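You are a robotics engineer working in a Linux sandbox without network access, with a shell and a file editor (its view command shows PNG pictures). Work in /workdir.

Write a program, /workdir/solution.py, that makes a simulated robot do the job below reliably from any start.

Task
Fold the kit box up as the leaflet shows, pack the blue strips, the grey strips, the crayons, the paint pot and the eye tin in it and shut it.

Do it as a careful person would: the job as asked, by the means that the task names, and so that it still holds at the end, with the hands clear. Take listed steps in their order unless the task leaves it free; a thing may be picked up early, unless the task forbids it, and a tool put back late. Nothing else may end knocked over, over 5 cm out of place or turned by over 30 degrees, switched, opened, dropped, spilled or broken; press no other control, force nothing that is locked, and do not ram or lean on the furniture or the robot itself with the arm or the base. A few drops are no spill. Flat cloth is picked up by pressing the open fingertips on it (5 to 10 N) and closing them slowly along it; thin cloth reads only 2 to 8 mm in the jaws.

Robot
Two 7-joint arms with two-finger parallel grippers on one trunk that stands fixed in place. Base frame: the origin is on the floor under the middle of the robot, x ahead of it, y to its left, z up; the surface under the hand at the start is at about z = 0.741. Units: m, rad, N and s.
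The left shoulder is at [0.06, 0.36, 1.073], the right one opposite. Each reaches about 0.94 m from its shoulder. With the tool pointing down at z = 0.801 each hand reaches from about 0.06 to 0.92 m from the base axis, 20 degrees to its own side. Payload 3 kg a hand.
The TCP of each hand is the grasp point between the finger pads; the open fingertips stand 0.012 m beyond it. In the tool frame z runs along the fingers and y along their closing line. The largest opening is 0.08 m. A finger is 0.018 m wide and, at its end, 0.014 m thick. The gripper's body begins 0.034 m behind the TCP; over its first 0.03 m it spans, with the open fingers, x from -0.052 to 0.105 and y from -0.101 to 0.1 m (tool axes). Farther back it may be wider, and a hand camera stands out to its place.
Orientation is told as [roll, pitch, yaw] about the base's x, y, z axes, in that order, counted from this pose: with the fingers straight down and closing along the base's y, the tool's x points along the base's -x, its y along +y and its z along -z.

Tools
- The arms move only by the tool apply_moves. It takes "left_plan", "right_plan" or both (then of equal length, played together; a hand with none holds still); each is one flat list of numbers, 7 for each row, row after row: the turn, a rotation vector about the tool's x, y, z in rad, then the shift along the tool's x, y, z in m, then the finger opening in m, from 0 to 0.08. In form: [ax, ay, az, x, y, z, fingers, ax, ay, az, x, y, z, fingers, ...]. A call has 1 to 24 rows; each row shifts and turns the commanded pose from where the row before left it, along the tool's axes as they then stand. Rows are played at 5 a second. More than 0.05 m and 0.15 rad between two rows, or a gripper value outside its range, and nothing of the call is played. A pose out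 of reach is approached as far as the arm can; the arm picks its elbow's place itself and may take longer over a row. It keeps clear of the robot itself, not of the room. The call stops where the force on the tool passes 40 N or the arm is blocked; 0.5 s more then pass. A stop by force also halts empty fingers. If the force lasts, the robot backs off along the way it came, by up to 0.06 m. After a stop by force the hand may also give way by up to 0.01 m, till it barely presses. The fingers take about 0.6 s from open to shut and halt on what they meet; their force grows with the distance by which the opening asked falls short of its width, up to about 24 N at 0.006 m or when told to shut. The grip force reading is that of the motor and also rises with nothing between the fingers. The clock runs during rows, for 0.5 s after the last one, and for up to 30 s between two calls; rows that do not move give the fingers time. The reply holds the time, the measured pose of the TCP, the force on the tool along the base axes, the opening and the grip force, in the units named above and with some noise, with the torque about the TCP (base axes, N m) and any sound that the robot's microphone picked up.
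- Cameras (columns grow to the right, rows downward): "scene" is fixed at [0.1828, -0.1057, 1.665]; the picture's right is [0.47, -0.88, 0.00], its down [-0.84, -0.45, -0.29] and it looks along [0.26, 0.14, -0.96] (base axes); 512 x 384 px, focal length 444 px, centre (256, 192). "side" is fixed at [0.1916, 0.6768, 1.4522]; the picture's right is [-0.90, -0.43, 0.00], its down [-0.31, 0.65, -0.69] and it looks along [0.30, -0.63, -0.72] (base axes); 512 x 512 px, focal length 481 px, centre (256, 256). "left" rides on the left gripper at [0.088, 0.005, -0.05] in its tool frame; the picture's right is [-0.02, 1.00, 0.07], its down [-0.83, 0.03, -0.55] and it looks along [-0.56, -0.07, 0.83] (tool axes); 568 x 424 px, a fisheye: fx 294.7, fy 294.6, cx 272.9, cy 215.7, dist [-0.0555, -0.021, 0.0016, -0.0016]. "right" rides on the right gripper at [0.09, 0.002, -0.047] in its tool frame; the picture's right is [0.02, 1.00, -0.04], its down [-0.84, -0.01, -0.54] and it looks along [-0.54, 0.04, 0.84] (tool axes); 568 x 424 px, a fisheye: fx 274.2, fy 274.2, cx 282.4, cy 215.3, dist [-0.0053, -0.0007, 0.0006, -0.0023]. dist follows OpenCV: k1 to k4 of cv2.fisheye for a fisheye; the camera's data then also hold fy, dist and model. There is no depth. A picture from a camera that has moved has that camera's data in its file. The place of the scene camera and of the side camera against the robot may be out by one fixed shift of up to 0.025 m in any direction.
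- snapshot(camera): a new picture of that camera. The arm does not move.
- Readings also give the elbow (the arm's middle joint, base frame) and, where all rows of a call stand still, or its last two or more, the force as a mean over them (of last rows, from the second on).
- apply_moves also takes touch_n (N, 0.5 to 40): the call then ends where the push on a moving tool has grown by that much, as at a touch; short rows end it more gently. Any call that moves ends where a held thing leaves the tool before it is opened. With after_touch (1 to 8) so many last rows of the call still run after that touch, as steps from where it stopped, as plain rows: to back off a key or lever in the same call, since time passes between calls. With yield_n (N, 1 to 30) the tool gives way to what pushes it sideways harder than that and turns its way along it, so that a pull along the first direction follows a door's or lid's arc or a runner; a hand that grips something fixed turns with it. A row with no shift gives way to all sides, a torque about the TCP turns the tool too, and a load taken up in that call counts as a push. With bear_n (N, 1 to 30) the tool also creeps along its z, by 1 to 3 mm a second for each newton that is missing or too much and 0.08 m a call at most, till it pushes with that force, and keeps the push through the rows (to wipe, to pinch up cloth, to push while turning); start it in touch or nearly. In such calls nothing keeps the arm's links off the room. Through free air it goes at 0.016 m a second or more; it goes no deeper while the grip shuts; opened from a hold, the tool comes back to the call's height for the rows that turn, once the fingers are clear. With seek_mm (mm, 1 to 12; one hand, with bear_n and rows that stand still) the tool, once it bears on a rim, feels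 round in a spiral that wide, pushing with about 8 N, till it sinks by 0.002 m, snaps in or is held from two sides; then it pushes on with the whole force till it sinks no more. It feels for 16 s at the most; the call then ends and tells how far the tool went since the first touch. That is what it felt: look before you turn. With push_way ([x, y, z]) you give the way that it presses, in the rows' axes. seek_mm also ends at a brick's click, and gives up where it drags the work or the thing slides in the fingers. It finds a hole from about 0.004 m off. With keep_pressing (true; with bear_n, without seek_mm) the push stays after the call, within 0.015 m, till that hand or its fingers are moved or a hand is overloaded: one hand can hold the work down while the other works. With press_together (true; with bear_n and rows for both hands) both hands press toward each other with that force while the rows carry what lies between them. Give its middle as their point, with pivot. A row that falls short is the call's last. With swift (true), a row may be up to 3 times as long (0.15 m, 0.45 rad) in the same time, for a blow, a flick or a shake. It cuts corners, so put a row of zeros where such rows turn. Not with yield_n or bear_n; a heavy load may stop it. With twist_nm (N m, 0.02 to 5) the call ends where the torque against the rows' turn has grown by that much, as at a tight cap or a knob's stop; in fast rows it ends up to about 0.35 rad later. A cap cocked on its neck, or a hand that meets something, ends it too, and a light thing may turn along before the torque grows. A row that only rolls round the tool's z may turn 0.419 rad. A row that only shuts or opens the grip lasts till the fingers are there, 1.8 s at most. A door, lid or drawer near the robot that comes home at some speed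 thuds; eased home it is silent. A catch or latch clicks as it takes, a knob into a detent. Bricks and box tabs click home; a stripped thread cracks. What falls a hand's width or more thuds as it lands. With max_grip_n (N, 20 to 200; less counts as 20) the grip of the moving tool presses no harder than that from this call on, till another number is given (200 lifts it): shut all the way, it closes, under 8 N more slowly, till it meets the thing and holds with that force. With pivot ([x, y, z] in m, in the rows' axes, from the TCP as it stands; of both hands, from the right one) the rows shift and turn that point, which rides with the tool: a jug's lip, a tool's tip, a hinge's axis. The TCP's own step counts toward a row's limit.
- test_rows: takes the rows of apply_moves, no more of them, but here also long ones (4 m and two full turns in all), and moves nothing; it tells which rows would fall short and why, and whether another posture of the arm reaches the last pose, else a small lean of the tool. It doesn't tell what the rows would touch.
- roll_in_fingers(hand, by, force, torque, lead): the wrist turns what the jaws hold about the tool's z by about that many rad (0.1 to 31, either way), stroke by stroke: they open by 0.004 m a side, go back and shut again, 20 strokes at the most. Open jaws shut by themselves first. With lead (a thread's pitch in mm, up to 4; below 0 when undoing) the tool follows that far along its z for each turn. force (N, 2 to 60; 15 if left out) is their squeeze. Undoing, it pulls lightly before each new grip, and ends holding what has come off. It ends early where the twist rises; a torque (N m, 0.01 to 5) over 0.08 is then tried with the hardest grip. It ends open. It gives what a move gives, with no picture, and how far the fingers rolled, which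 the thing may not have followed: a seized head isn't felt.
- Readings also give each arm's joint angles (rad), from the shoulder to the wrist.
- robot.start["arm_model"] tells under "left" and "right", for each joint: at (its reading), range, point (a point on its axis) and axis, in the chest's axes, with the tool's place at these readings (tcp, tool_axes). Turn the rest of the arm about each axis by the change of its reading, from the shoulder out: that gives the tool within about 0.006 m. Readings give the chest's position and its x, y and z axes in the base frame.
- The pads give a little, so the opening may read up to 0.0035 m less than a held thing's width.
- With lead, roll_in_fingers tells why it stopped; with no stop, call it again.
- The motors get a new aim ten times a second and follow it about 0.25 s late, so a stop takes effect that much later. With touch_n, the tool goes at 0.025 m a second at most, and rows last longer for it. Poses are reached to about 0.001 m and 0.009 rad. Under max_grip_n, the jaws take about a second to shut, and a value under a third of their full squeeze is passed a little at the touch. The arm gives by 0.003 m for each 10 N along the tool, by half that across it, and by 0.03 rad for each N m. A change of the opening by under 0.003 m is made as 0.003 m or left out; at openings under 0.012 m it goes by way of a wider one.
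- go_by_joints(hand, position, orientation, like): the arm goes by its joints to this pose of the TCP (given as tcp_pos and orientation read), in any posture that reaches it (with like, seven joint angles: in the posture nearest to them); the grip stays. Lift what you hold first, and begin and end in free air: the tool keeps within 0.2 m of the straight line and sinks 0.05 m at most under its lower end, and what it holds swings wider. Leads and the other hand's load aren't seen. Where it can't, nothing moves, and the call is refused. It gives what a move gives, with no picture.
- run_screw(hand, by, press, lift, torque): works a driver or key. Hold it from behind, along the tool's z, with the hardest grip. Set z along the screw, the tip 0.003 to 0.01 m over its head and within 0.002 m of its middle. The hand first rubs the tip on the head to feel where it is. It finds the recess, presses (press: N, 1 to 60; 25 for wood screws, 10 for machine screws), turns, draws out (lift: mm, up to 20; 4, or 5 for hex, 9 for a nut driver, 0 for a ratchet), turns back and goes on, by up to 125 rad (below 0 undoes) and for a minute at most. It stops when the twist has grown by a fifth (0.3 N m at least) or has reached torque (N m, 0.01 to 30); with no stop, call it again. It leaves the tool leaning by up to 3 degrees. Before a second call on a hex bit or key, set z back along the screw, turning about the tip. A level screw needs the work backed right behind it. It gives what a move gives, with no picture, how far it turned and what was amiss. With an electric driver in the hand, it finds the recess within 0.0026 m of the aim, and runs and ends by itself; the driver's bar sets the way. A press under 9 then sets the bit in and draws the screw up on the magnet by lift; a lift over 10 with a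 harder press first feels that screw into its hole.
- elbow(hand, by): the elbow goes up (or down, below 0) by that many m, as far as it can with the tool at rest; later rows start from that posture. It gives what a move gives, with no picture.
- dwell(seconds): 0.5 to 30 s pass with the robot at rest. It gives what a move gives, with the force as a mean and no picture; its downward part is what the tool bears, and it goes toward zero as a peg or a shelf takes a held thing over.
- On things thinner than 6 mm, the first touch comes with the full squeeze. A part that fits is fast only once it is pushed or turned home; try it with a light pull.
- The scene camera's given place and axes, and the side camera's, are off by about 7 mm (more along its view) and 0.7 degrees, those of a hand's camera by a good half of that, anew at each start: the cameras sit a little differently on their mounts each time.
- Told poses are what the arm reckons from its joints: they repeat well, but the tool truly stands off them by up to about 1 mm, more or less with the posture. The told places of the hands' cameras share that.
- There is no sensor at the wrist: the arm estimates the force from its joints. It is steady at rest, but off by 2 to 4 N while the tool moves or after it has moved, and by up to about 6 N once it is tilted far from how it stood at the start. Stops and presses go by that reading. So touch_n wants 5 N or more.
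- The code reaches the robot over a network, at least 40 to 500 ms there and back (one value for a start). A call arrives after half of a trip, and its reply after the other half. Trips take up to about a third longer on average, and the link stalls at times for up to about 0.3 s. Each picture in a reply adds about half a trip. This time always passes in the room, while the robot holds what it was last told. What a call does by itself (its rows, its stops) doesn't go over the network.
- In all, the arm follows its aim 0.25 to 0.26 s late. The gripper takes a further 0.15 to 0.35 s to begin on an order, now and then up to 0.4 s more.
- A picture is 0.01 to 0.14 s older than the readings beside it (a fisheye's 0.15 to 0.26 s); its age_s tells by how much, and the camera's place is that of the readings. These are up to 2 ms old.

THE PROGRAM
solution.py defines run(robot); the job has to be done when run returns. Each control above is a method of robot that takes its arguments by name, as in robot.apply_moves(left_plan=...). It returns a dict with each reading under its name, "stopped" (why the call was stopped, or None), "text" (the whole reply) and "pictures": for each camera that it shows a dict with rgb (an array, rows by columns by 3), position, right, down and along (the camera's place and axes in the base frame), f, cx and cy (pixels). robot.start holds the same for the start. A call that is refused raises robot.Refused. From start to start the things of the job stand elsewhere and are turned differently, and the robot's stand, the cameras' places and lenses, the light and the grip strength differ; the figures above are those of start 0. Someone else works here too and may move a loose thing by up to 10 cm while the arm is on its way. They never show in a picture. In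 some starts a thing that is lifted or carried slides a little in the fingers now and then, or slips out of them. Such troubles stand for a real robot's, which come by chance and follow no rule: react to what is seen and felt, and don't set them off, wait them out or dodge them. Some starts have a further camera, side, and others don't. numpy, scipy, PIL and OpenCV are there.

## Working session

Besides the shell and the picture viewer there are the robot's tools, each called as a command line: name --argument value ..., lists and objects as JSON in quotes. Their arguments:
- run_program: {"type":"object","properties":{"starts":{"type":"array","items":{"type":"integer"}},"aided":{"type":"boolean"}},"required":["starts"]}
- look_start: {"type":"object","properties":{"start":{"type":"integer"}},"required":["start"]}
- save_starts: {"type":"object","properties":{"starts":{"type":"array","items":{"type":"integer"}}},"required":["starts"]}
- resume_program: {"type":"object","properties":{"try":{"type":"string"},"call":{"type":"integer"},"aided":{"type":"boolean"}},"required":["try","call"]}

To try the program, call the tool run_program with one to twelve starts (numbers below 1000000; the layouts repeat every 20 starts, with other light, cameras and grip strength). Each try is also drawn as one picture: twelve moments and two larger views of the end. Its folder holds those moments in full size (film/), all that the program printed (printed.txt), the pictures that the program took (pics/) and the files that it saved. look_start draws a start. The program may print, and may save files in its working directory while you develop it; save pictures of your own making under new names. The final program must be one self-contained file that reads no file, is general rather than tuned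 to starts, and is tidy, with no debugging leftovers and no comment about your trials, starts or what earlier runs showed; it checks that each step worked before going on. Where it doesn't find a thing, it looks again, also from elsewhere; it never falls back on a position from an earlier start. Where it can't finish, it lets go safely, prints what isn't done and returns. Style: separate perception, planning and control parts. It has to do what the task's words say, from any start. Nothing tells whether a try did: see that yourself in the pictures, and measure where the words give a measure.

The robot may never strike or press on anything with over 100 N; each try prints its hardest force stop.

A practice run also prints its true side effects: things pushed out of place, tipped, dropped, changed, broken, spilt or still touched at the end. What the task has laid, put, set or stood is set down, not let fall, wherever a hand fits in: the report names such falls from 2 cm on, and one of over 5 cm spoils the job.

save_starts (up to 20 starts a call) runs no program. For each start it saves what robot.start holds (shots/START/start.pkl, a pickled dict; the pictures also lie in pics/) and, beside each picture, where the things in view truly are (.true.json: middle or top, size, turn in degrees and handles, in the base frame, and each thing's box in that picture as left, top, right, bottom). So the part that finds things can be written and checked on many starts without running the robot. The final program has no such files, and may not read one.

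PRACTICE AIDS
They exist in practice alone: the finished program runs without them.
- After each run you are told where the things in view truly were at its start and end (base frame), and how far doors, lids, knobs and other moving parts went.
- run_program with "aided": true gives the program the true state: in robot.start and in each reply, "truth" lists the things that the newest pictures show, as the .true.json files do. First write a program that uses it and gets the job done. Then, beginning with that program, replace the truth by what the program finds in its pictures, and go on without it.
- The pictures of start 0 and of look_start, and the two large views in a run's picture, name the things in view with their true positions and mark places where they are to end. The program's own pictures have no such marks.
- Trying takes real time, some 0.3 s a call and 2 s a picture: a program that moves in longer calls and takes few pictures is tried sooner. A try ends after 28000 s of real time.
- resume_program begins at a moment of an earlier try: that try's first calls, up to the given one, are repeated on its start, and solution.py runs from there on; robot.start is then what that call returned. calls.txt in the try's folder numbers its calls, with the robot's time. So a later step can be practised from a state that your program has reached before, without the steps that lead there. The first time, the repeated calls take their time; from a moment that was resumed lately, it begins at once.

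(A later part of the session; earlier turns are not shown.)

View /tmp/a.png

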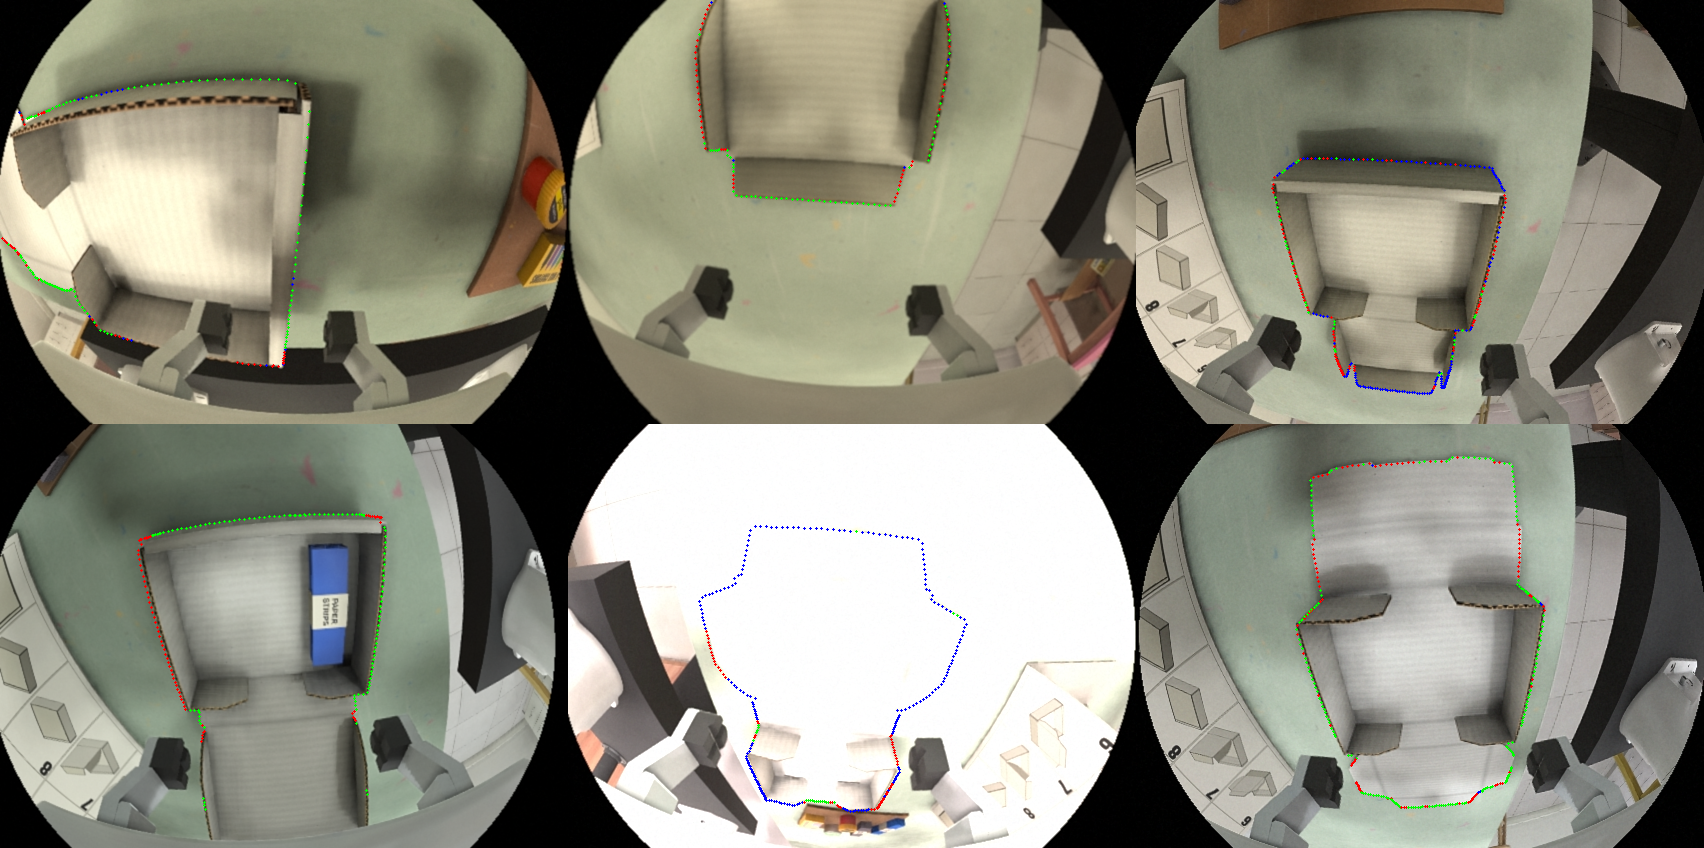

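```bash
cd /workdir && wc -l src/*.py && cat src/7_job.py
```

```text
  273 src/1_models.py
  245 src/2_perception.py
  101 src/3_things.py
  118 src/4_planning.py
  240 src/5_moves.py
  152 src/6_control.py
  569 src/7_job.py
 1698 total


class Job:
    """What is known of the scene, and the routines that the steps share."""
    TRIES = 4

    def __init__(self, robot):
        self.arms = Arms(robot)
        self.box = self.table = self.room = self.goal = self.holder = None
        self.waits, self.things, self.packed = {}, {}, {}
        self.overfolds = {name: flap.overfold for name, flap in FLAPS.items()}

    def attempt(self, title, undone, act):
        """Act on the parts of a step that `undone` finds left to do, until it finds none."""
        for tries in range(self.TRIES + 1):
            try:
                parts = undone(self)
                if not parts:
                    return
                if tries < self.TRIES:
                    for part in parts:
                        act(self, part)
            except (Trouble, self.arms.robot.Refused) as trouble:
                print(f"{title}: {trouble}")
                self.back_off()
        raise Trouble(f"could not {title}")

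    def back_off(self):
        """Let go, and draw the hands back the way they point; one that holds the box down goes last."""
        for hand in sorted(HANDS, key=lambda hand: hand == self.holder):
            now, opening = self.arms.at(hand), self.arms.width(hand) + (6 if self.things else 45)
            backward = -now.axes[:, 2]
            if now.place[2] < 120 or backward[2] < 0.8:
                if hand != self.holder and self.arms.width(hand) > 2:
                    self.arms.ease_off(hand, 0, opening)
                self.arms.ease_off(hand, backward * (90 if backward[2] > 0.8 else 190))
        self.holder = None

    def adopt(self, box):
        self.box, self.arms.frame = box, box.frame

    def look(self, hand):
        """Make sure, with the camera of the hand that is about to work, that the box has stayed in its place."""
        views, before = self.arms.views(hand), self.box.frame
        seen = find_box(views, self.box, {}).frame if views[0].burnt.mean() < 0.35 else before
        trust = 1 if seen.is_off(before, 3.5, 1.5) else 0.5
        self.adopt(self.box.moved(trust * (seen.origin - before.origin), trust * (seen.yaw - before.yaw)))
        if seen.is_off(before, 14, 6):
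            raise Trouble("the box has moved")
        return views

    def inspect(self, unsure=()):
        """Measure the box and its `unsure` folds from over its working place, or else from higher up."""
        self.arms.frame, (poses, cameras) = self.goal, viewpoints(self.box)
        self.take_places(poses)
        views = self.arms.views(*cameras)
        try:
            self.adopt(find_box(views, self.box, dict(unsure)))
        except Trouble:
            self.take_places({hand: aim.shifted((-30, 0, 110)) for hand, aim in poses.items()})
            views += self.arms.views(*cameras)
            self.adopt(find_box(views, search_box(views, self.box, 200, 48, 10), dict(unsure)))
        return views

    def take_places(self, poses):
        """Bring each hand to its pose from above and from its own end of the box."""
        arms, retreats = self.arms, {}
        self.release()
        for hand, side in OWN_END.items():
            now = arms.aim(hand)
            above = now.at_height(max(now.place[2], 125))
            back = side * max(side * (poses[hand].place[1] - now.place[1]), 0)
            retreats[hand] = [above, above.shifted((0, back, 0)).opened(80)]
        arms.play(retreats)
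        for hand in HANDS:
            arms.swing(hand, poses[hand])
        self.waits = poses

    def step_back(self, hand):
        self.arms.move(hand, self.arms.aim(hand).at_height(HOVER + 10), self.waits[hand].opened(80))

    def land(self, hand, aim, doubt=5):
        """Set the fingertips on the card, which lies up to `doubt` above or below where it is thought."""
        self.arms.lower(hand, aim.shifted((CARD + doubt) * UP))
        if not self.arms.touch(hand, -(2 * doubt + 2) * UP, 0.85, 6):
            raise Trouble("there is no card under the hand")

    def hold(self, hand, aim, force):
        """Keep the box pressed on the table with this hand."""
        self.arms.move(hand, aim.shifted(HOVER * UP), aim.shifted(62 * UP))
        self.land(hand, aim)
        self.holder = hand
        self.arms.press(hand, [self.arms.aim(hand)] * 6, -UP, force, keep_pressing=True)

    def release(self):
        if self.holder:
            self.arms.ease_off(self.holder, 24 * UP)
            self.holder = None


# ------------------------------------------------- finding and placing the box

def survey(job, _):
    """Find the blank and the free part of the table, and correct the cameras' mounts on the blank."""
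    arms, job.table = job.arms, None
    arms.frame = Frame(TABLE_ABOUT * UP)
    for mount in arms.mounts.values():
        mount[:] = 0
    job.take_places(OVERVIEW)
    rounds = [arms.views(*HANDS)]
    box = search_box(rounds[0], Box(Frame(vec(510, 190, TABLE_ABOUT))), 200, 60, 10)
    fit = fit_box(rounds[0], box, height=True, mounts=True, reaches=(12, 8, 5, 3, 2))
    if fit.share < 0.4:
        raise Trouble("the blank is not to be seen")
    job.adopt(fit.box)
    land_on_blank(job, 18)
    job.adopt(job.box.moved((np.mean([arms.at(hand).place[2] for hand in HANDS]) - CARD) * UP))
    leave_blank(job)
    arms.frame = Frame(job.box.frame.origin)
    for poses in ROUND_THE_BLANK:
        job.take_places(poses)
        rounds.append(arms.views(*HANDS))
    views = sum(rounds, [])
    job.adopt(fit_box(views, job.box, mounts=True, reaches=(12, 8, 5, 3, 2, 2)).box)
    for pair in (rounds[0], rounds[-1]):
        if find_box(pair, job.box, {}).frame.is_off(job.box.frame, 3, 1.5):
            raise Trouble("the pictures of the blank disagree")
    job.table = Table(views, job.box)


def land_on_blank(job, doubt):
    aims = on_blank(job.box.frame.yaw)
    job.arms.move_both({hand: [aim.at_height(HOVER), aim.at_height(55)] for hand, aim in aims.items()})
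    for hand, aim in aims.items():
        job.land(hand, aim, doubt)


def leave_blank(job):
    """Lift the hands to where they see the blank, but no nearer to the trunk than the arms can fold."""
    arms, ways = job.arms, {}
    for hand in HANDS:
        aim = arms.aim(hand)
        shift = vec(max(-40, 400 - arms.frame.to_base(aim.place)[0]), 0, 150) @ arms.frame.axes
        ways[hand] = [aim.shifted(50 * UP), aim.shifted(shift).opened(80)]
    arms.move_both(ways)


def drag_blank(job, grip=0.82, stroke=80):
    """Drag the blank one stroke toward its goal; it follows the fingertips by the share `grip`."""
    arms, now = job.arms, job.box.frame
    land_on_blank(job, 5)
    shift, yaw = now.from_base(job.goal.origin) / grip, (job.goal.yaw - now.yaw) / grip
    starts = {hand: arms.at(hand) for hand in HANDS}
    length = max(np.linalg.norm(shift + turn("z", yaw) @ start.place - start.place) for start in starts.values())
    part, ramp = min(1, stroke / length), np.cumsum(np.minimum(np.arange(1, 25), 6))
    arms.play({hand: [Aim(shift * k + turn("z", yaw * k) @ start.place, turn("z", yaw * k) @ start.axes)
                      for k in part * ramp / ramp[-1]] for hand, start in starts.items()}, bear_n=7)
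    job.adopt(job.box.moved(grip * part * now.axes @ shift, grip * part * yaw))
    leave_blank(job)
    job.adopt(find_box(arms.views(*HANDS), job.box, {}))


def grip_tray(job):
    job.take_places(waiting_for({RIGHT: on_front_wall(0, 40), LEFT: Aim((0, 260, 0), attitude(-90))}))
    job.arms.move(RIGHT, on_front_wall(HOVER, 40), on_front_wall(60, 40))
    job.look(RIGHT)
    job.arms.lower(RIGHT, on_front_wall(20, 40))
    job.arms.move(RIGHT, on_front_wall(20, 7))
    if not 8 < job.arms.width(RIGHT) < 14:
        raise Trouble("the front wall is not in the jaws")


def carry_tray(job):
    job.adopt(replace(job.box, frame=job.goal))
    job.arms.move(RIGHT, on_front_wall(20.5, 7), step=8)


def let_go_of_tray(job):
    for z, opening in ((19.5, None), (19.5, 40), (HOVER, 40)):
        job.arms.move(RIGHT, on_front_wall(z, opening))


def choose_place(job, room):
    if room != job.room:
        job.room, job.goal = room, best_frame(job.table, room, job.arms.shoulders, job.box.frame)


def bring_box(job, room, distance=20, angle=6):
    """Bring the box to the place that offers this room, if it is farther off than allowed."""
    choose_place(job, room)
    for _ in range(8):
        if not job.box.frame.is_off(job.goal, distance, angle):
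            return
        if job.box.fold("inner wall") > 80:
            grip_tray(job)
            carry_tray(job)
            let_go_of_tray(job)
            job.inspect()
        else:
            drag_blank(job)
        distance, angle = 6, 2
    raise Trouble("the box does not follow the hands")


# ------------------------------------------------------------------- folding

def find_rim(arms, hand, beside, inward):
    """Set the fingertips on the table right by a flat panel's rim, coming from `beside` it; tell whether it was felt."""
    arms.move(hand, beside.at_height(HOVER), beside.at_height(40))
    arms.lower(hand, beside.at_height(8))
    arms.move(hand, beside.at_height(1.4), step=2)
    felt = arms.touch(hand, 16 * inward)
    if felt:
        arms.shift(hand, -inward)
        arms.touch(hand, -4.4 * UP, 0.4, 7)
    return felt


def lift_flap(arms, plan, fold):
    """Lift a flap by friction on its rim until a finger can push it; return how far off plan that ends.

    A flat one is lifted twice: after the first time it stands high enough for a surer hold.
    """
    hand, out = plan.flap.hand, plan.out
    if fold < 7:
        if not find_rim(arms, hand, plan.beside(0, 6), -out):
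            raise Trouble("the card's rim is not to be felt")
        low, fold = arms.at(hand, plan.point), 10
        plan.root[2] = low.place[2]
        arms.press(hand, plan.lifting(low, [0] * 6 + [2, 6, 12, 19, 26, 33]), -out, 12)
        arms.move(hand, low.shifted(8 * out + 18 * UP), low.shifted(8 * out + 4 * UP), step=5)
        arms.move(hand, low.shifted(3 * out + UP), step=2)
    else:
        arms.move(hand, plan.beside(fold, 6).at_height(HOVER))
        arms.lower(hand, plan.beside(fold, 6))
    if not arms.touch(hand, -15 * out):
        raise Trouble("the card's rim is not to be felt")
    touching, angles = arms.at(hand, plan.point), fold + vec(0, 0, 0, 0, 2, 6, 11, 16, 21, 26)
    plan.root[:2] = (touching.place - plan.rim(fold))[:2]
    arms.press(hand, plan.lifting(touching, angles), -out, 12)
    return angles[-1], arms.at(hand, plan.point).place - plan.pushing(angles[-1]).place


def fold_flap(job, name):
    arms, plan, flap, fold = job.arms, FlapPlan(name), FLAPS[name], job.box.fold(name)
    hand, holder = flap.hand, other_hand(flap.hand)
    bring_box(job, TRAY_ROOM if name in SIDES else LID_ROOM)
    job.take_places(waiting_for({hand: plan.beside(0, 0), holder: flap.holder}))
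    job.hold(holder, flap.holder, 29)
    job.look(hand)
    if fold < 30:
        fold, offset = lift_flap(arms, plan, fold)
    else:
        start, offset = plan.pushing(fold).shifted(10 * plan.out), 0
        arms.move(hand, start.at_height(HOVER))
        arms.lower(hand, start)
        if fold > flap.rest - 12:
            job.overfolds[name] = min(job.overfolds[name] + 1.4 * (flap.rest - fold), flap.overfold + 10)
    arms.move(hand, *(plan.pushing(angle).shifted(offset * np.interp(angle, (fold + 9, 90), (1, 0)))
                      for angle in np.linspace(fold + 4, 100, 10)))
    arms.move(hand, *(plan.pushing(angle) for angle in np.linspace(105, job.overfolds[name], 14)), slack=9)
    if flap.seconds:
        arms.wait(flap.seconds)
    arms.move(hand, *plan.leaving(job.overfolds[name]))
    job.step_back(hand)
    job.adopt(job.box.folded({name: flap.rest}))


def flaps_down(job, names):
    job.inspect(dict.fromkeys(names, range(0, 115, 6)))
    return [name for name in names if job.box.fold(name) < FLAPS[name].rest - 4]


def fold_ear(job, name):
    arms, ear, side = job.arms, EARS[name], PANELS[name].parent
    sweep, pinch, leave = ear_plan(name, job.box.fold(side))
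    bring_box(job, TRAY_ROOM)
    job.take_places(waiting_for({ear.hand: sweep[0], other_hand(ear.hand): ear.holder}))
    job.hold(other_hand(ear.hand), ear.holder, 20)
    job.look(ear.hand)
    arms.move(ear.hand, sweep[0].at_height(HOVER))
    arms.lower(ear.hand, sweep[0])
    arms.move(ear.hand, *sweep, step=7)
    arms.move(ear.hand, *pinch)
    arms.move(ear.hand, *leave, step=15)
    job.step_back(ear.hand)
    job.adopt(job.box.folded({name: 88, side: 87 if "front" in name else 83}))


def ears_out(job):
    views = job.inspect(dict.fromkeys(SIDES, range(70, 100, 5)))
    job.adopt(job.box.folded({name: ear_fold(views, job.box, name) for name in EARS}))
    return [name for name in EARS if job.box.fold(name) < 60]


def raise_front(job, plan):
    """Lift the flat front wall by friction on the inner wall's rim, and push it nearly upright."""
    arms, inward = job.arms, vec(0, 1, 0)
    for _ in range(4):
        if not find_rim(arms, RIGHT, plan.before_rim(), inward):
            break
        arms.press(RIGHT, plan.lifting(arms.at(RIGHT, plan.FIRST).place), inward, 12)
        if arms.force(RIGHT) @ inward < -6:
            break
    aims = plan.raising()
    for part in (aims[:2], aims[2:4], aims[4:]):
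        arms.move(RIGHT, *part, step=5)
    if judge_fold(arms.views(RIGHT), job.box, "front wall", (0, 10, 84)).fold("front wall") < 45:
        raise Trouble("the front wall has slipped off the finger")
    job.adopt(job.box.folded(dict.fromkeys(FRONT, 50)))
    arms.move(RIGHT, *plan.reaching_over(), step=4, slack=7)


def latch(arms):
    """Pinch the double wall together with no load on its tabs, then bear on it with the palm till they click."""
    for _ in range(6):
        for openings, force in (([3] * 10, 3), ([6] * 10 + [12] * 14, 30)):
            arms.press(RIGHT, [arms.at(RIGHT).opened(opening) for opening in openings], -UP, force)
            if "click" in arms.reply["text"]:
                return
    raise Trouble("the tabs have not clicked home")


def fold_front(job, _):
    """Raise the front wall, roll the inner wall over the ears and press its tabs home."""
    arms, plan, flat = job.arms, FrontPlan(), job.box.fold("wall top") == 0
    bring_box(job, TRAY_ROOM, *((20, 6) if flat else (45, 15)))
    job.take_places(waiting_for({RIGHT: Aim((0, -60, 0), attitude(90)), LEFT: ON_BACK_WALL}))
    job.hold(LEFT, ON_BACK_WALL, 22)
    job.look(RIGHT)
    if flat:
        raise_front(job, plan)
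    else:
        arms.move(RIGHT, plan.raising_again()[0].at_height(HOVER + 20))
        arms.move(RIGHT, *plan.raising_again(), step=5, slack=7)
    for aim in plan.rolling():
        arms.push(RIGHT, aim)
    job.release()
    latch(arms)
    job.adopt(job.box.folded(dict.fromkeys(FRONT + SIDES, 89)))
    arms.move(RIGHT, *(arms.at(RIGHT).shifted(z * UP).opened(40) for z in (12, HOVER)), step=8)


def front_loose(job):
    """Unless its tabs hold it, the front wall springs far out."""
    job.inspect({"front wall": range(10, 91, 10)} if job.box.fold("wall top") > 0 else {})
    if min(job.box.fold(name) for name in FRONT) > 80:
        return []
    job.adopt(job.box.folded({name: min(job.box.fold(name), 50) for name in FRONT}))
    return ["front wall"]


def raise_back_wall(job, _):
    """Tip the tray so that the left hand gets under the lid, and crease the back wall upright."""
    arms, gripping, shares = job.arms, on_front_wall(20, 6), np.linspace(0, 1, 13)
    choose_place(job, PACK_ROOM)
    grip_tray(job)
    carry_tray(job)
    arms.move(LEFT, behind_lid(320, 120, 65))
    arms.move(RIGHT, *(tipped(gripping, tip) for tip in np.linspace(2, 30, 12)))
    arms.move(LEFT, under_lid(30, 15, 65), step=15)
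    arms.move_both({RIGHT: [tipped(gripping, 30 - 30 * k) for k in shares],
                    LEFT: [under_lid(30 - 30 * k, 18 + 37 * k, 65 - 10 * k) for k in shares]})
    arms.move(LEFT, under_lid(0, 62, 55), under_lid(0, 72, 55), behind_lid(112, 120, 55), behind_lid(100, 90, 52),
              behind_lid(88, 68, 45), behind_lid(76, 60, 40), step=8)
    arms.wait(15)
    arms.move(LEFT, behind_lid(100, 90, 52), behind_lid(127, 158, 55),
              *(under_lid(0, slope, 58) for slope in (60, 48, 36)), behind_lid(280, 110, 55), step=15)
    let_go_of_tray(job)
    job.adopt(job.box.folded({"back wall": 40}))


def back_wall_down(job):
    if job.box.fold("back wall") > 0:
        job.inspect({"back wall": range(0, 91, 4)})
    return ["back wall"] * int(job.box.fold("back wall") < 28)


# ------------------------------------------------------------------- packing

def locate(job, name):
    """Look for the loose things from above, moving on until the named one is among them."""
    arms, box, loose = job.arms, job.box.frame.origin, [other for other in KINDS if other not in job.packed]
    spots = [job.things[name].top[:2]] if name in job.things else []
    for x, y in spots + [(470, -150), (470, 0), box[:2], (470, -320), (380, -150), (560, -150)]:
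        views = []
        for aside in (-45, 45):
            arms.swing(RIGHT, arms.from_base(looking_down_at(np.clip(x, 430, 530) + aside, y, box[2])))
            views += arms.views(RIGHT)
        grid = level_grid(260, 720, y - 180, y + 200, box[2] + 28, 2)
        found = {other: find_thing(views, other, job.things.get(other), grid) for other in loose}
        job.things.update({other: thing for other, thing in found.items() if thing})
        if found[name]:
            return
    raise Trouble(f"the {name} cannot be found")


def grasp_for(job, name):
    others = [thing.rim() for other, thing in {**job.things, **job.packed}.items() if other != name]
    return plan_grasp(job.things[name], np.concatenate([job.box.rim(), *others]))


def make_room(job, name):
    """Push a neighbour that is too near for a finger a little away from the thing."""
    arms, grasp = job.arms, grasp_for(job, name)
    aim = arms.from_base(prying(job.things[name], grasp))
    arms.move(RIGHT, aim.shifted(70 * UP), aim.shifted(30 * UP))
    arms.lower(RIGHT, aim)
    arms.touch(RIGHT, -14 * UP, 0.7)
    arms.shift(RIGHT, UP)
    arms.touch(RIGHT, (12 - grasp.leeway) * grasp.tight_side @ arms.frame.axes, 1.5, 10)
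    arms.move(RIGHT, arms.aim(RIGHT).shifted(50 * UP), aim.shifted(90 * UP).opened(80))


def pick(job, name):
    """Take the thing in the jaws, after a last look from just above it; return it as they hold it."""
    arms = job.arms
    aim = arms.from_base(grasp_for(job, name).aim)
    arms.move(RIGHT, aim.at_height(HOVER + 20).opened(70), aim.at_height(58).opened(70))
    thing = best_match(arms.views(RIGHT), [job.things[name]], ON_ITS_LEVEL, 0.15)
    if not thing or np.linalg.norm(thing.top - job.things[name].top) > 8:
        raise Trouble(f"the {name} has moved")
    job.things[name] = thing
    aim = arms.from_base(grasp_for(job, name).aim)
    arms.move(RIGHT, *[aim.at_height(56)] * 3)
    arms.lower(RIGHT, aim)
    arms.play({RIGHT: [aim.opened(0)]}, max_grip_n=20)
    if not -6 < arms.width(RIGHT) - thing.size[1] < 4:
        raise Trouble(f"the {name} is not in the jaws")
    tcp, axes = arms.measured(RIGHT)
    return replace(thing, top=thing.top - axes[:, 1] * ((thing.top - tcp) @ axes[:, 1]))


def carry(job, thing):
    """Carry the held thing over its slot; return the aim for setting it down, allowing for a slide in the jaws."""
    arms, grip, width = job.arms, job.arms.measured(RIGHT), job.arms.width(RIGHT)
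    before = best_match(arms.views(RIGHT), [thing], IN_THE_JAWS, 0.15)
    top, yaw = slot(thing, job.packed.get("blue strips", thing))
    aim, height = Aim(top, attitude(yaw), None, (thing.top - grip[0]) @ grip[1]), OVER_WALLS + thing.size[2]
    for goal, step in ((arms.aim(RIGHT, aim.point), 10), (aim, 18)):
        arms.move(RIGHT, goal.at_height(height), step=step)
        if arms.width(RIGHT) < width - 5:
            raise Trouble(f"the {thing.name} has slipped out of the jaws")
    views, hover = job.look(RIGHT), arms.measured(RIGHT)
    after = before and best_match(views, [before.carried(grip, hover)], IN_THE_JAWS, 0.15)
    slide = after.carried(hover, grip).top - before.top if after else vec(0, 0, 0)
    return replace(aim, point=aim.point + slide @ grip[1])


def set_down(arms, thing, aim):
    """Lower the held thing to the aim for its top until it rests, and let go of it."""
    height = OVER_WALLS + thing.size[2]
    arms.move(RIGHT, aim.at_height(height))
    if not arms.touch(RIGHT, (aim.place[2] + 7 - height) * UP, 4, 8):
        arms.touch(RIGHT, -17 * UP, 0.75, 6)
    arms.ease_off(RIGHT, 0, arms.width(RIGHT) + 7)


def push_aside(arms, thing, aim):
    """Push the first bundle of strips from where it was set down to its place."""
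    beside = Aim(aim.place + (thing.size[1] / 2 + FINGER + 8, 0, -tip_depth(thing)), aim.axes, 0)
    arms.move(RIGHT, beside.at_height(OVER_WALLS))
    arms.lower(RIGHT, beside)
    arms.touch(RIGHT, (-8 - ELBOW_ROOM, 0, 0), 2, 10)
    arms.move(RIGHT, beside, beside.at_height(OVER_WALLS), step=15)


def pack(job, name):
    """Find the thing, free it if it is hemmed in, and put it in the box; or else back where it was."""
    arms = job.arms
    job.packed.pop(name, None)
    bring_box(job, PACK_ROOM)
    locate(job, name)
    for _ in range(2):
        if grasp_for(job, name).leeway < 4:
            make_room(job, name)
            locate(job, name)
    thing, grip = pick(job, name), arms.measured(RIGHT)
    try:
        aim = carry(job, thing)
    except Trouble:
        if arms.width(RIGHT) > 10:
            set_down(arms, thing, arms.from_base(Aim(thing.top, grip[1], None, (thing.top - grip[0]) @ grip[1])))
        raise
    set_down(arms, thing, aim)
    job.things[name] = job.packed[name] = thing.carried(grip, arms.measured(RIGHT))
    arms.move(RIGHT, arms.aim(RIGHT).at_height(OVER_WALLS), step=10)
    if name == "blue strips":
        push_aside(arms, thing, aim)


def unpacked(job, name):
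    if name in job.packed:
        views = job.inspect()
        thing = best_match(views, [job.packed[name]], FREE * (1, 1, 1, 1, 1, 1, 0), 0.15)
        if thing:
            job.things[name] = job.packed[name] = thing
            if lies_inside(thing, job.box):
                return []
    return [name]


# ------------------------------------------------------------------ shutting

def lower_lid(job):
    """Bring the lid down till its tuck is over the front wall; the right hand keeps the tray in place."""
    arms, leant = job.arms, attitude(90, 40, -90)
    backstop = Aim((0, -78.5, 41), leant, 60, NOSE)
    closing = [behind_lid(*on_lid(fold, distance), np.interp(fold, (10, 45, 70), (48, 40, 20)), 18)
               for fold, distance in ((8, 35), (16, 36), (25, 37), (33, 39), (40, 42),
                                      (46, 46), (52, 52), (58, 60), (64, 68), (70, 75))]
    job.hold(RIGHT, Aim((0, -72.5, WALL), leant, 60, HEEL), 16)
    arms.move(LEFT, behind_lid(320, 110, 55, 18), behind_lid(280, 80, 55, 18), under_lid(0, 26, 55, 18))
    arms.move(LEFT, *(under_lid(0, slope, 55, 18) for slope in (36, 48, 60, 72)), behind_lid(112, 120, 55, 18),
              behind_lid(98, 88, 52, 18), closing[0], step=12)
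    arms.move(LEFT, *closing[1:5], step=4)
    job.release()
    arms.move(RIGHT, backstop.shifted((0, -14, 34)), backstop.shifted((0, -14, 0)), backstop, step=12)
    arms.move(LEFT, *closing[5:], step=4)
    arms.move(LEFT, *(astride_lid(70, yaw, -7) for yaw in np.linspace(-90, 0, 14)), astride_lid(70))
    arms.move(RIGHT, backstop.shifted((-15, -36, 9)), against_tuck(70, 35).shifted((0, -18, 15)))


def shut(job, _):
    """Lower the lid, bend its tuck in behind the front wall and press it home."""
    arms, tucked = job.arms, against_tuck(72.5, 108)
    lower_lid(job)
    arms.move(RIGHT, *(against_tuck(70, fold) for fold in (35, 35, 50, 60, 70, 80, 90, 100, 108)))
    arms.move_both({RIGHT: [tucked], LEFT: [astride_lid(72.5)]})
    arms.move(LEFT, astride_lid(77.5), step=2)
    arms.move_both({RIGHT: [tucked.shifted((0, -8, 0))], LEFT: [astride_lid(80)]}, step=3)
    arms.move_both({RIGHT: [tucked.shifted((0, -40, 10))], LEFT: [astride_lid(85)]}, step=10)
    arms.move(LEFT, astride_lid(88.5), step=2)
    arms.wait(20)
    arms.shift(LEFT, (0, 4, 60), step=3)
    job.adopt(job.box.folded({"back wall": 89, "lid": 91, "tuck": 90}))


def lid_open(job):
    job.inspect({"back wall": range(20, 91, 5), "lid": range(0, 94, 3)})
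    return ["lid"] * int(job.box.fold("back wall") + job.box.fold("lid") < 175)


# ------------------------------------------------------------------- the job

STEPS = [
    ("find the blank", lambda job: [] if job.table else ["blank"], survey),
    ("bring the blank within reach",
     lambda job: [] if job.goal and not job.box.frame.is_off(job.goal, 6, 2) else [TRAY_ROOM],
     partial(bring_box, distance=6, angle=2)),
    ("fold the sides up", partial(flaps_down, names=SIDES), fold_flap),
    ("fold the ears in", ears_out, fold_ear),
    ("lock the front wall", front_loose, fold_front),
    ("crease the lid's flaps", partial(flaps_down, names=LID_FLAPS), fold_flap),
    ("raise the back wall", back_wall_down, raise_back_wall),
    *((f"pack the {name}", partial(unpacked, name=name), pack) for name in KINDS),
    ("shut the lid", lid_open, shut),
]


def run(robot):
    job = Job(robot)
    for index, step in enumerate(STEPS):
        try:
            job.attempt(*step)
        except (Trouble, robot.Refused):
            print("Not done:", "; ".join(title for title, _, _ in STEPS[index:]))
            return
    print("The box is folded, packed and shut.")
```

```bash
cd /workdir && cat src/6_control.py
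```

```text
# ------------------------------------------------------------------- control

class Arms:
    """Moves the hands along aims that are given in `frame`, and takes their pictures."""

    def __init__(self, robot):
        self.robot, self.reply = robot, robot.start
        self.model = robot.start["arm_model"]
        self.chest = 1000 * np.array(robot.start["chest position"])
        self.shoulders = {hand: self.chest + 1000 * np.array(self.model[hand]["point"][0]) for hand in HANDS}
        self.frame = Frame(vec(0, 0, 0))
        self.sent = {hand: self.measured(hand) for hand in HANDS}
        self.opening = {hand: min(self.width(hand), 80) for hand in HANDS}
        self.mounts = {hand: np.zeros(len(MOUNT_DOUBT)) for hand in HANDS}

    def measured(self, hand):
        axes = Rotation.from_euler("xyz", self.reply[f"{hand}_orientation"]).as_matrix() @ FINGERS_DOWN
        return 1000 * np.array(self.reply[f"{hand}_tcp_pos"]), axes

    def at(self, hand, point=TIP):
        """Where the hand is."""
        tcp, axes = self.measured(hand)
        return Aim(self.frame.from_base(tcp + axes @ point), self.frame.axes.T @ axes, None, point)

    def aim(self, hand, point=TIP):
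        """Where the hand has been told to be."""
        tcp, axes = self.sent[hand]
        return Aim(self.frame.from_base(tcp + axes @ point), self.frame.axes.T @ axes, None, point)

    def force(self, hand):
        return self.reply[f"{hand}_force"] @ self.frame.axes

    def width(self, hand):
        return 1000 * self.reply[f"{hand}_grip_width"]

    def in_base(self, aim):
        axes = self.frame.axes @ aim.axes
        return self.frame.to_base(aim.place) - axes @ aim.point, axes

    def from_base(self, aim):
        return replace(aim, place=self.frame.from_base(aim.place), axes=self.frame.axes.T @ aim.axes)

    def play(self, ways, step=30.0, **options):
        """Play equally long lists of aims, one for each hand; return why that stopped early, if it did."""
        rows = {hand: [] for hand in ways}
        for aims in zip(*ways.values()):
            legs = {}
            for hand, aim in zip(ways, aims):
                (tcp, axes), goal = self.sent[hand], self.in_base(aim)
                legs[hand] = axes, Rotation.from_matrix(axes.T @ goal[1]).as_rotvec(), goal[0] - tcp
                self.sent[hand] = goal
                if aim.opening is not None:
                    self.opening[hand] = np.clip(aim.opening, 0, 80)
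            count = 1 + int(max(max(np.linalg.norm(twist) / 0.123, np.linalg.norm(shift) / (step + 1e-3))
                                for _, twist, shift in legs.values()))
            for hand, (axes, twist, shift) in legs.items():
                for k in range(count):
                    stride = shift / count @ axes @ Rotation.from_rotvec(twist * k / count).as_matrix()
                    rows[hand].append([*twist / count, *stride / 1000, self.opening[hand] / 1000])
        for first in range(0, len(rows[hand]), 24):
            plans = {f"{hand}_plan": np.ravel(rows[hand][first:first + 24]).tolist() for hand in ways}
            self.reply = self.robot.apply_moves(**plans, **options)
            if self.reply["stopped"]:
                break
        if self.reply["stopped"] or "bear_n" in options:
            self.sent.update({hand: self.measured(hand) for hand in ways})
        return self.reply["stopped"]

    def miss(self, hand):
        return np.linalg.norm(self.at(hand).place - self.aim(hand).place)

    def move_both(self, ways, step=30.0, slack=4.0):
        """Follow the aims against little resistance, and make sure of arriving."""
        for _ in range(3):
            stopped = self.play(ways, step)
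            if stopped and "left the tool" not in stopped:
                raise Trouble(stopped)
            misses = {hand: self.miss(hand) for hand in ways}
            for hand in ways:
                if np.linalg.norm(self.force(hand)) < 9:
                    self.sent[hand] = blend(self.sent[hand], self.measured(hand), 1 if misses[hand] > 1.5 else 0.4)
            if max(misses.values()) < slack and not stopped:
                return
            ways = {hand: aims[-1:] for hand, aims in ways.items()}
        raise Trouble("a hand did not get to where it was sent")

    def move(self, hand, *aims, **options):
        self.move_both({hand: aims}, **options)

    def push(self, hand, aim, step=4.0):
        """Go to an aim against card that may hold the hand short of it."""
        for _ in range(3):
            stopped = self.play({hand: [aim]}, step)
            if not stopped:
                return
            if "left the tool" not in stopped:
                raise Trouble(stopped)

    def shift(self, hand, shift, **options):
        self.move(hand, self.aim(hand).shifted(shift), **options)

    def swing(self, hand, aim):
        """Go through free air by the joints, ending with the elbow out."""
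        tcp, axes = self.in_base(aim)
        like = elbow_out_posture(self.model[hand], hand, tcp - self.chest, axes)
        try:
            self.reply = self.robot.go_by_joints(
                hand=hand, position=(tcp / 1000).tolist(), like=like.tolist(),
                orientation=Rotation.from_matrix(axes @ FINGERS_DOWN).as_euler("xyz").tolist())
            self.sent[hand] = self.measured(hand)
        except self.robot.Refused:
            self.move(hand, aim)

    def touch(self, hand, shift, step=1.0, force=5):
        """Feel the way along `shift`; tell whether the hand met something."""
        return bool(self.play({hand: [self.aim(hand).shifted(shift)]}, step, touch_n=force))

    def lower(self, hand, aim):
        """Go to an aim slowly, and stop at anything in the way."""
        if self.play({hand: [aim]}, 5, touch_n=10):
            raise Trouble("something is in the hand's way")
        if self.miss(hand) > 4:
            self.move(hand, aim, step=5)

    def ease_off(self, hand, shift, opening=None):
        """Move a hand from where it is, whether or not that gets stopped."""
        self.play({hand: [self.at(hand).shifted(shift).opened(opening)]}, 12)
        self.sent[hand] = self.measured(hand)

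    def press(self, hand, aims, way, force, **options):
        """Follow the aims while pushing along `way` with that force."""
        return self.play({hand: aims}, bear_n=force, push_way=(way @ aims[0].axes).tolist(), **options)

    def wait(self, seconds):
        self.reply = self.robot.dwell(seconds=seconds)

    def views(self, *cameras):
        self.wait(0.5)
        solids = {hand: hand_solids(*self.measured(hand), self.width(hand)) for hand in HANDS}
        return [View(camera, self.robot.snapshot(camera=camera)["pictures"][camera],
                     solids[camera][:-2] + solids[other_hand(camera)], self.mounts[camera]) for camera in cameras]


def other_hand(hand):
    return LEFT if hand == RIGHT else RIGHT


def blend(pose, other, share):
    twist = Rotation.from_matrix(pose[1].T @ other[1]).as_rotvec()
    return pose[0] + share * (other[0] - pose[0]), pose[1] @ Rotation.from_rotvec(share * twist).as_matrix()
```

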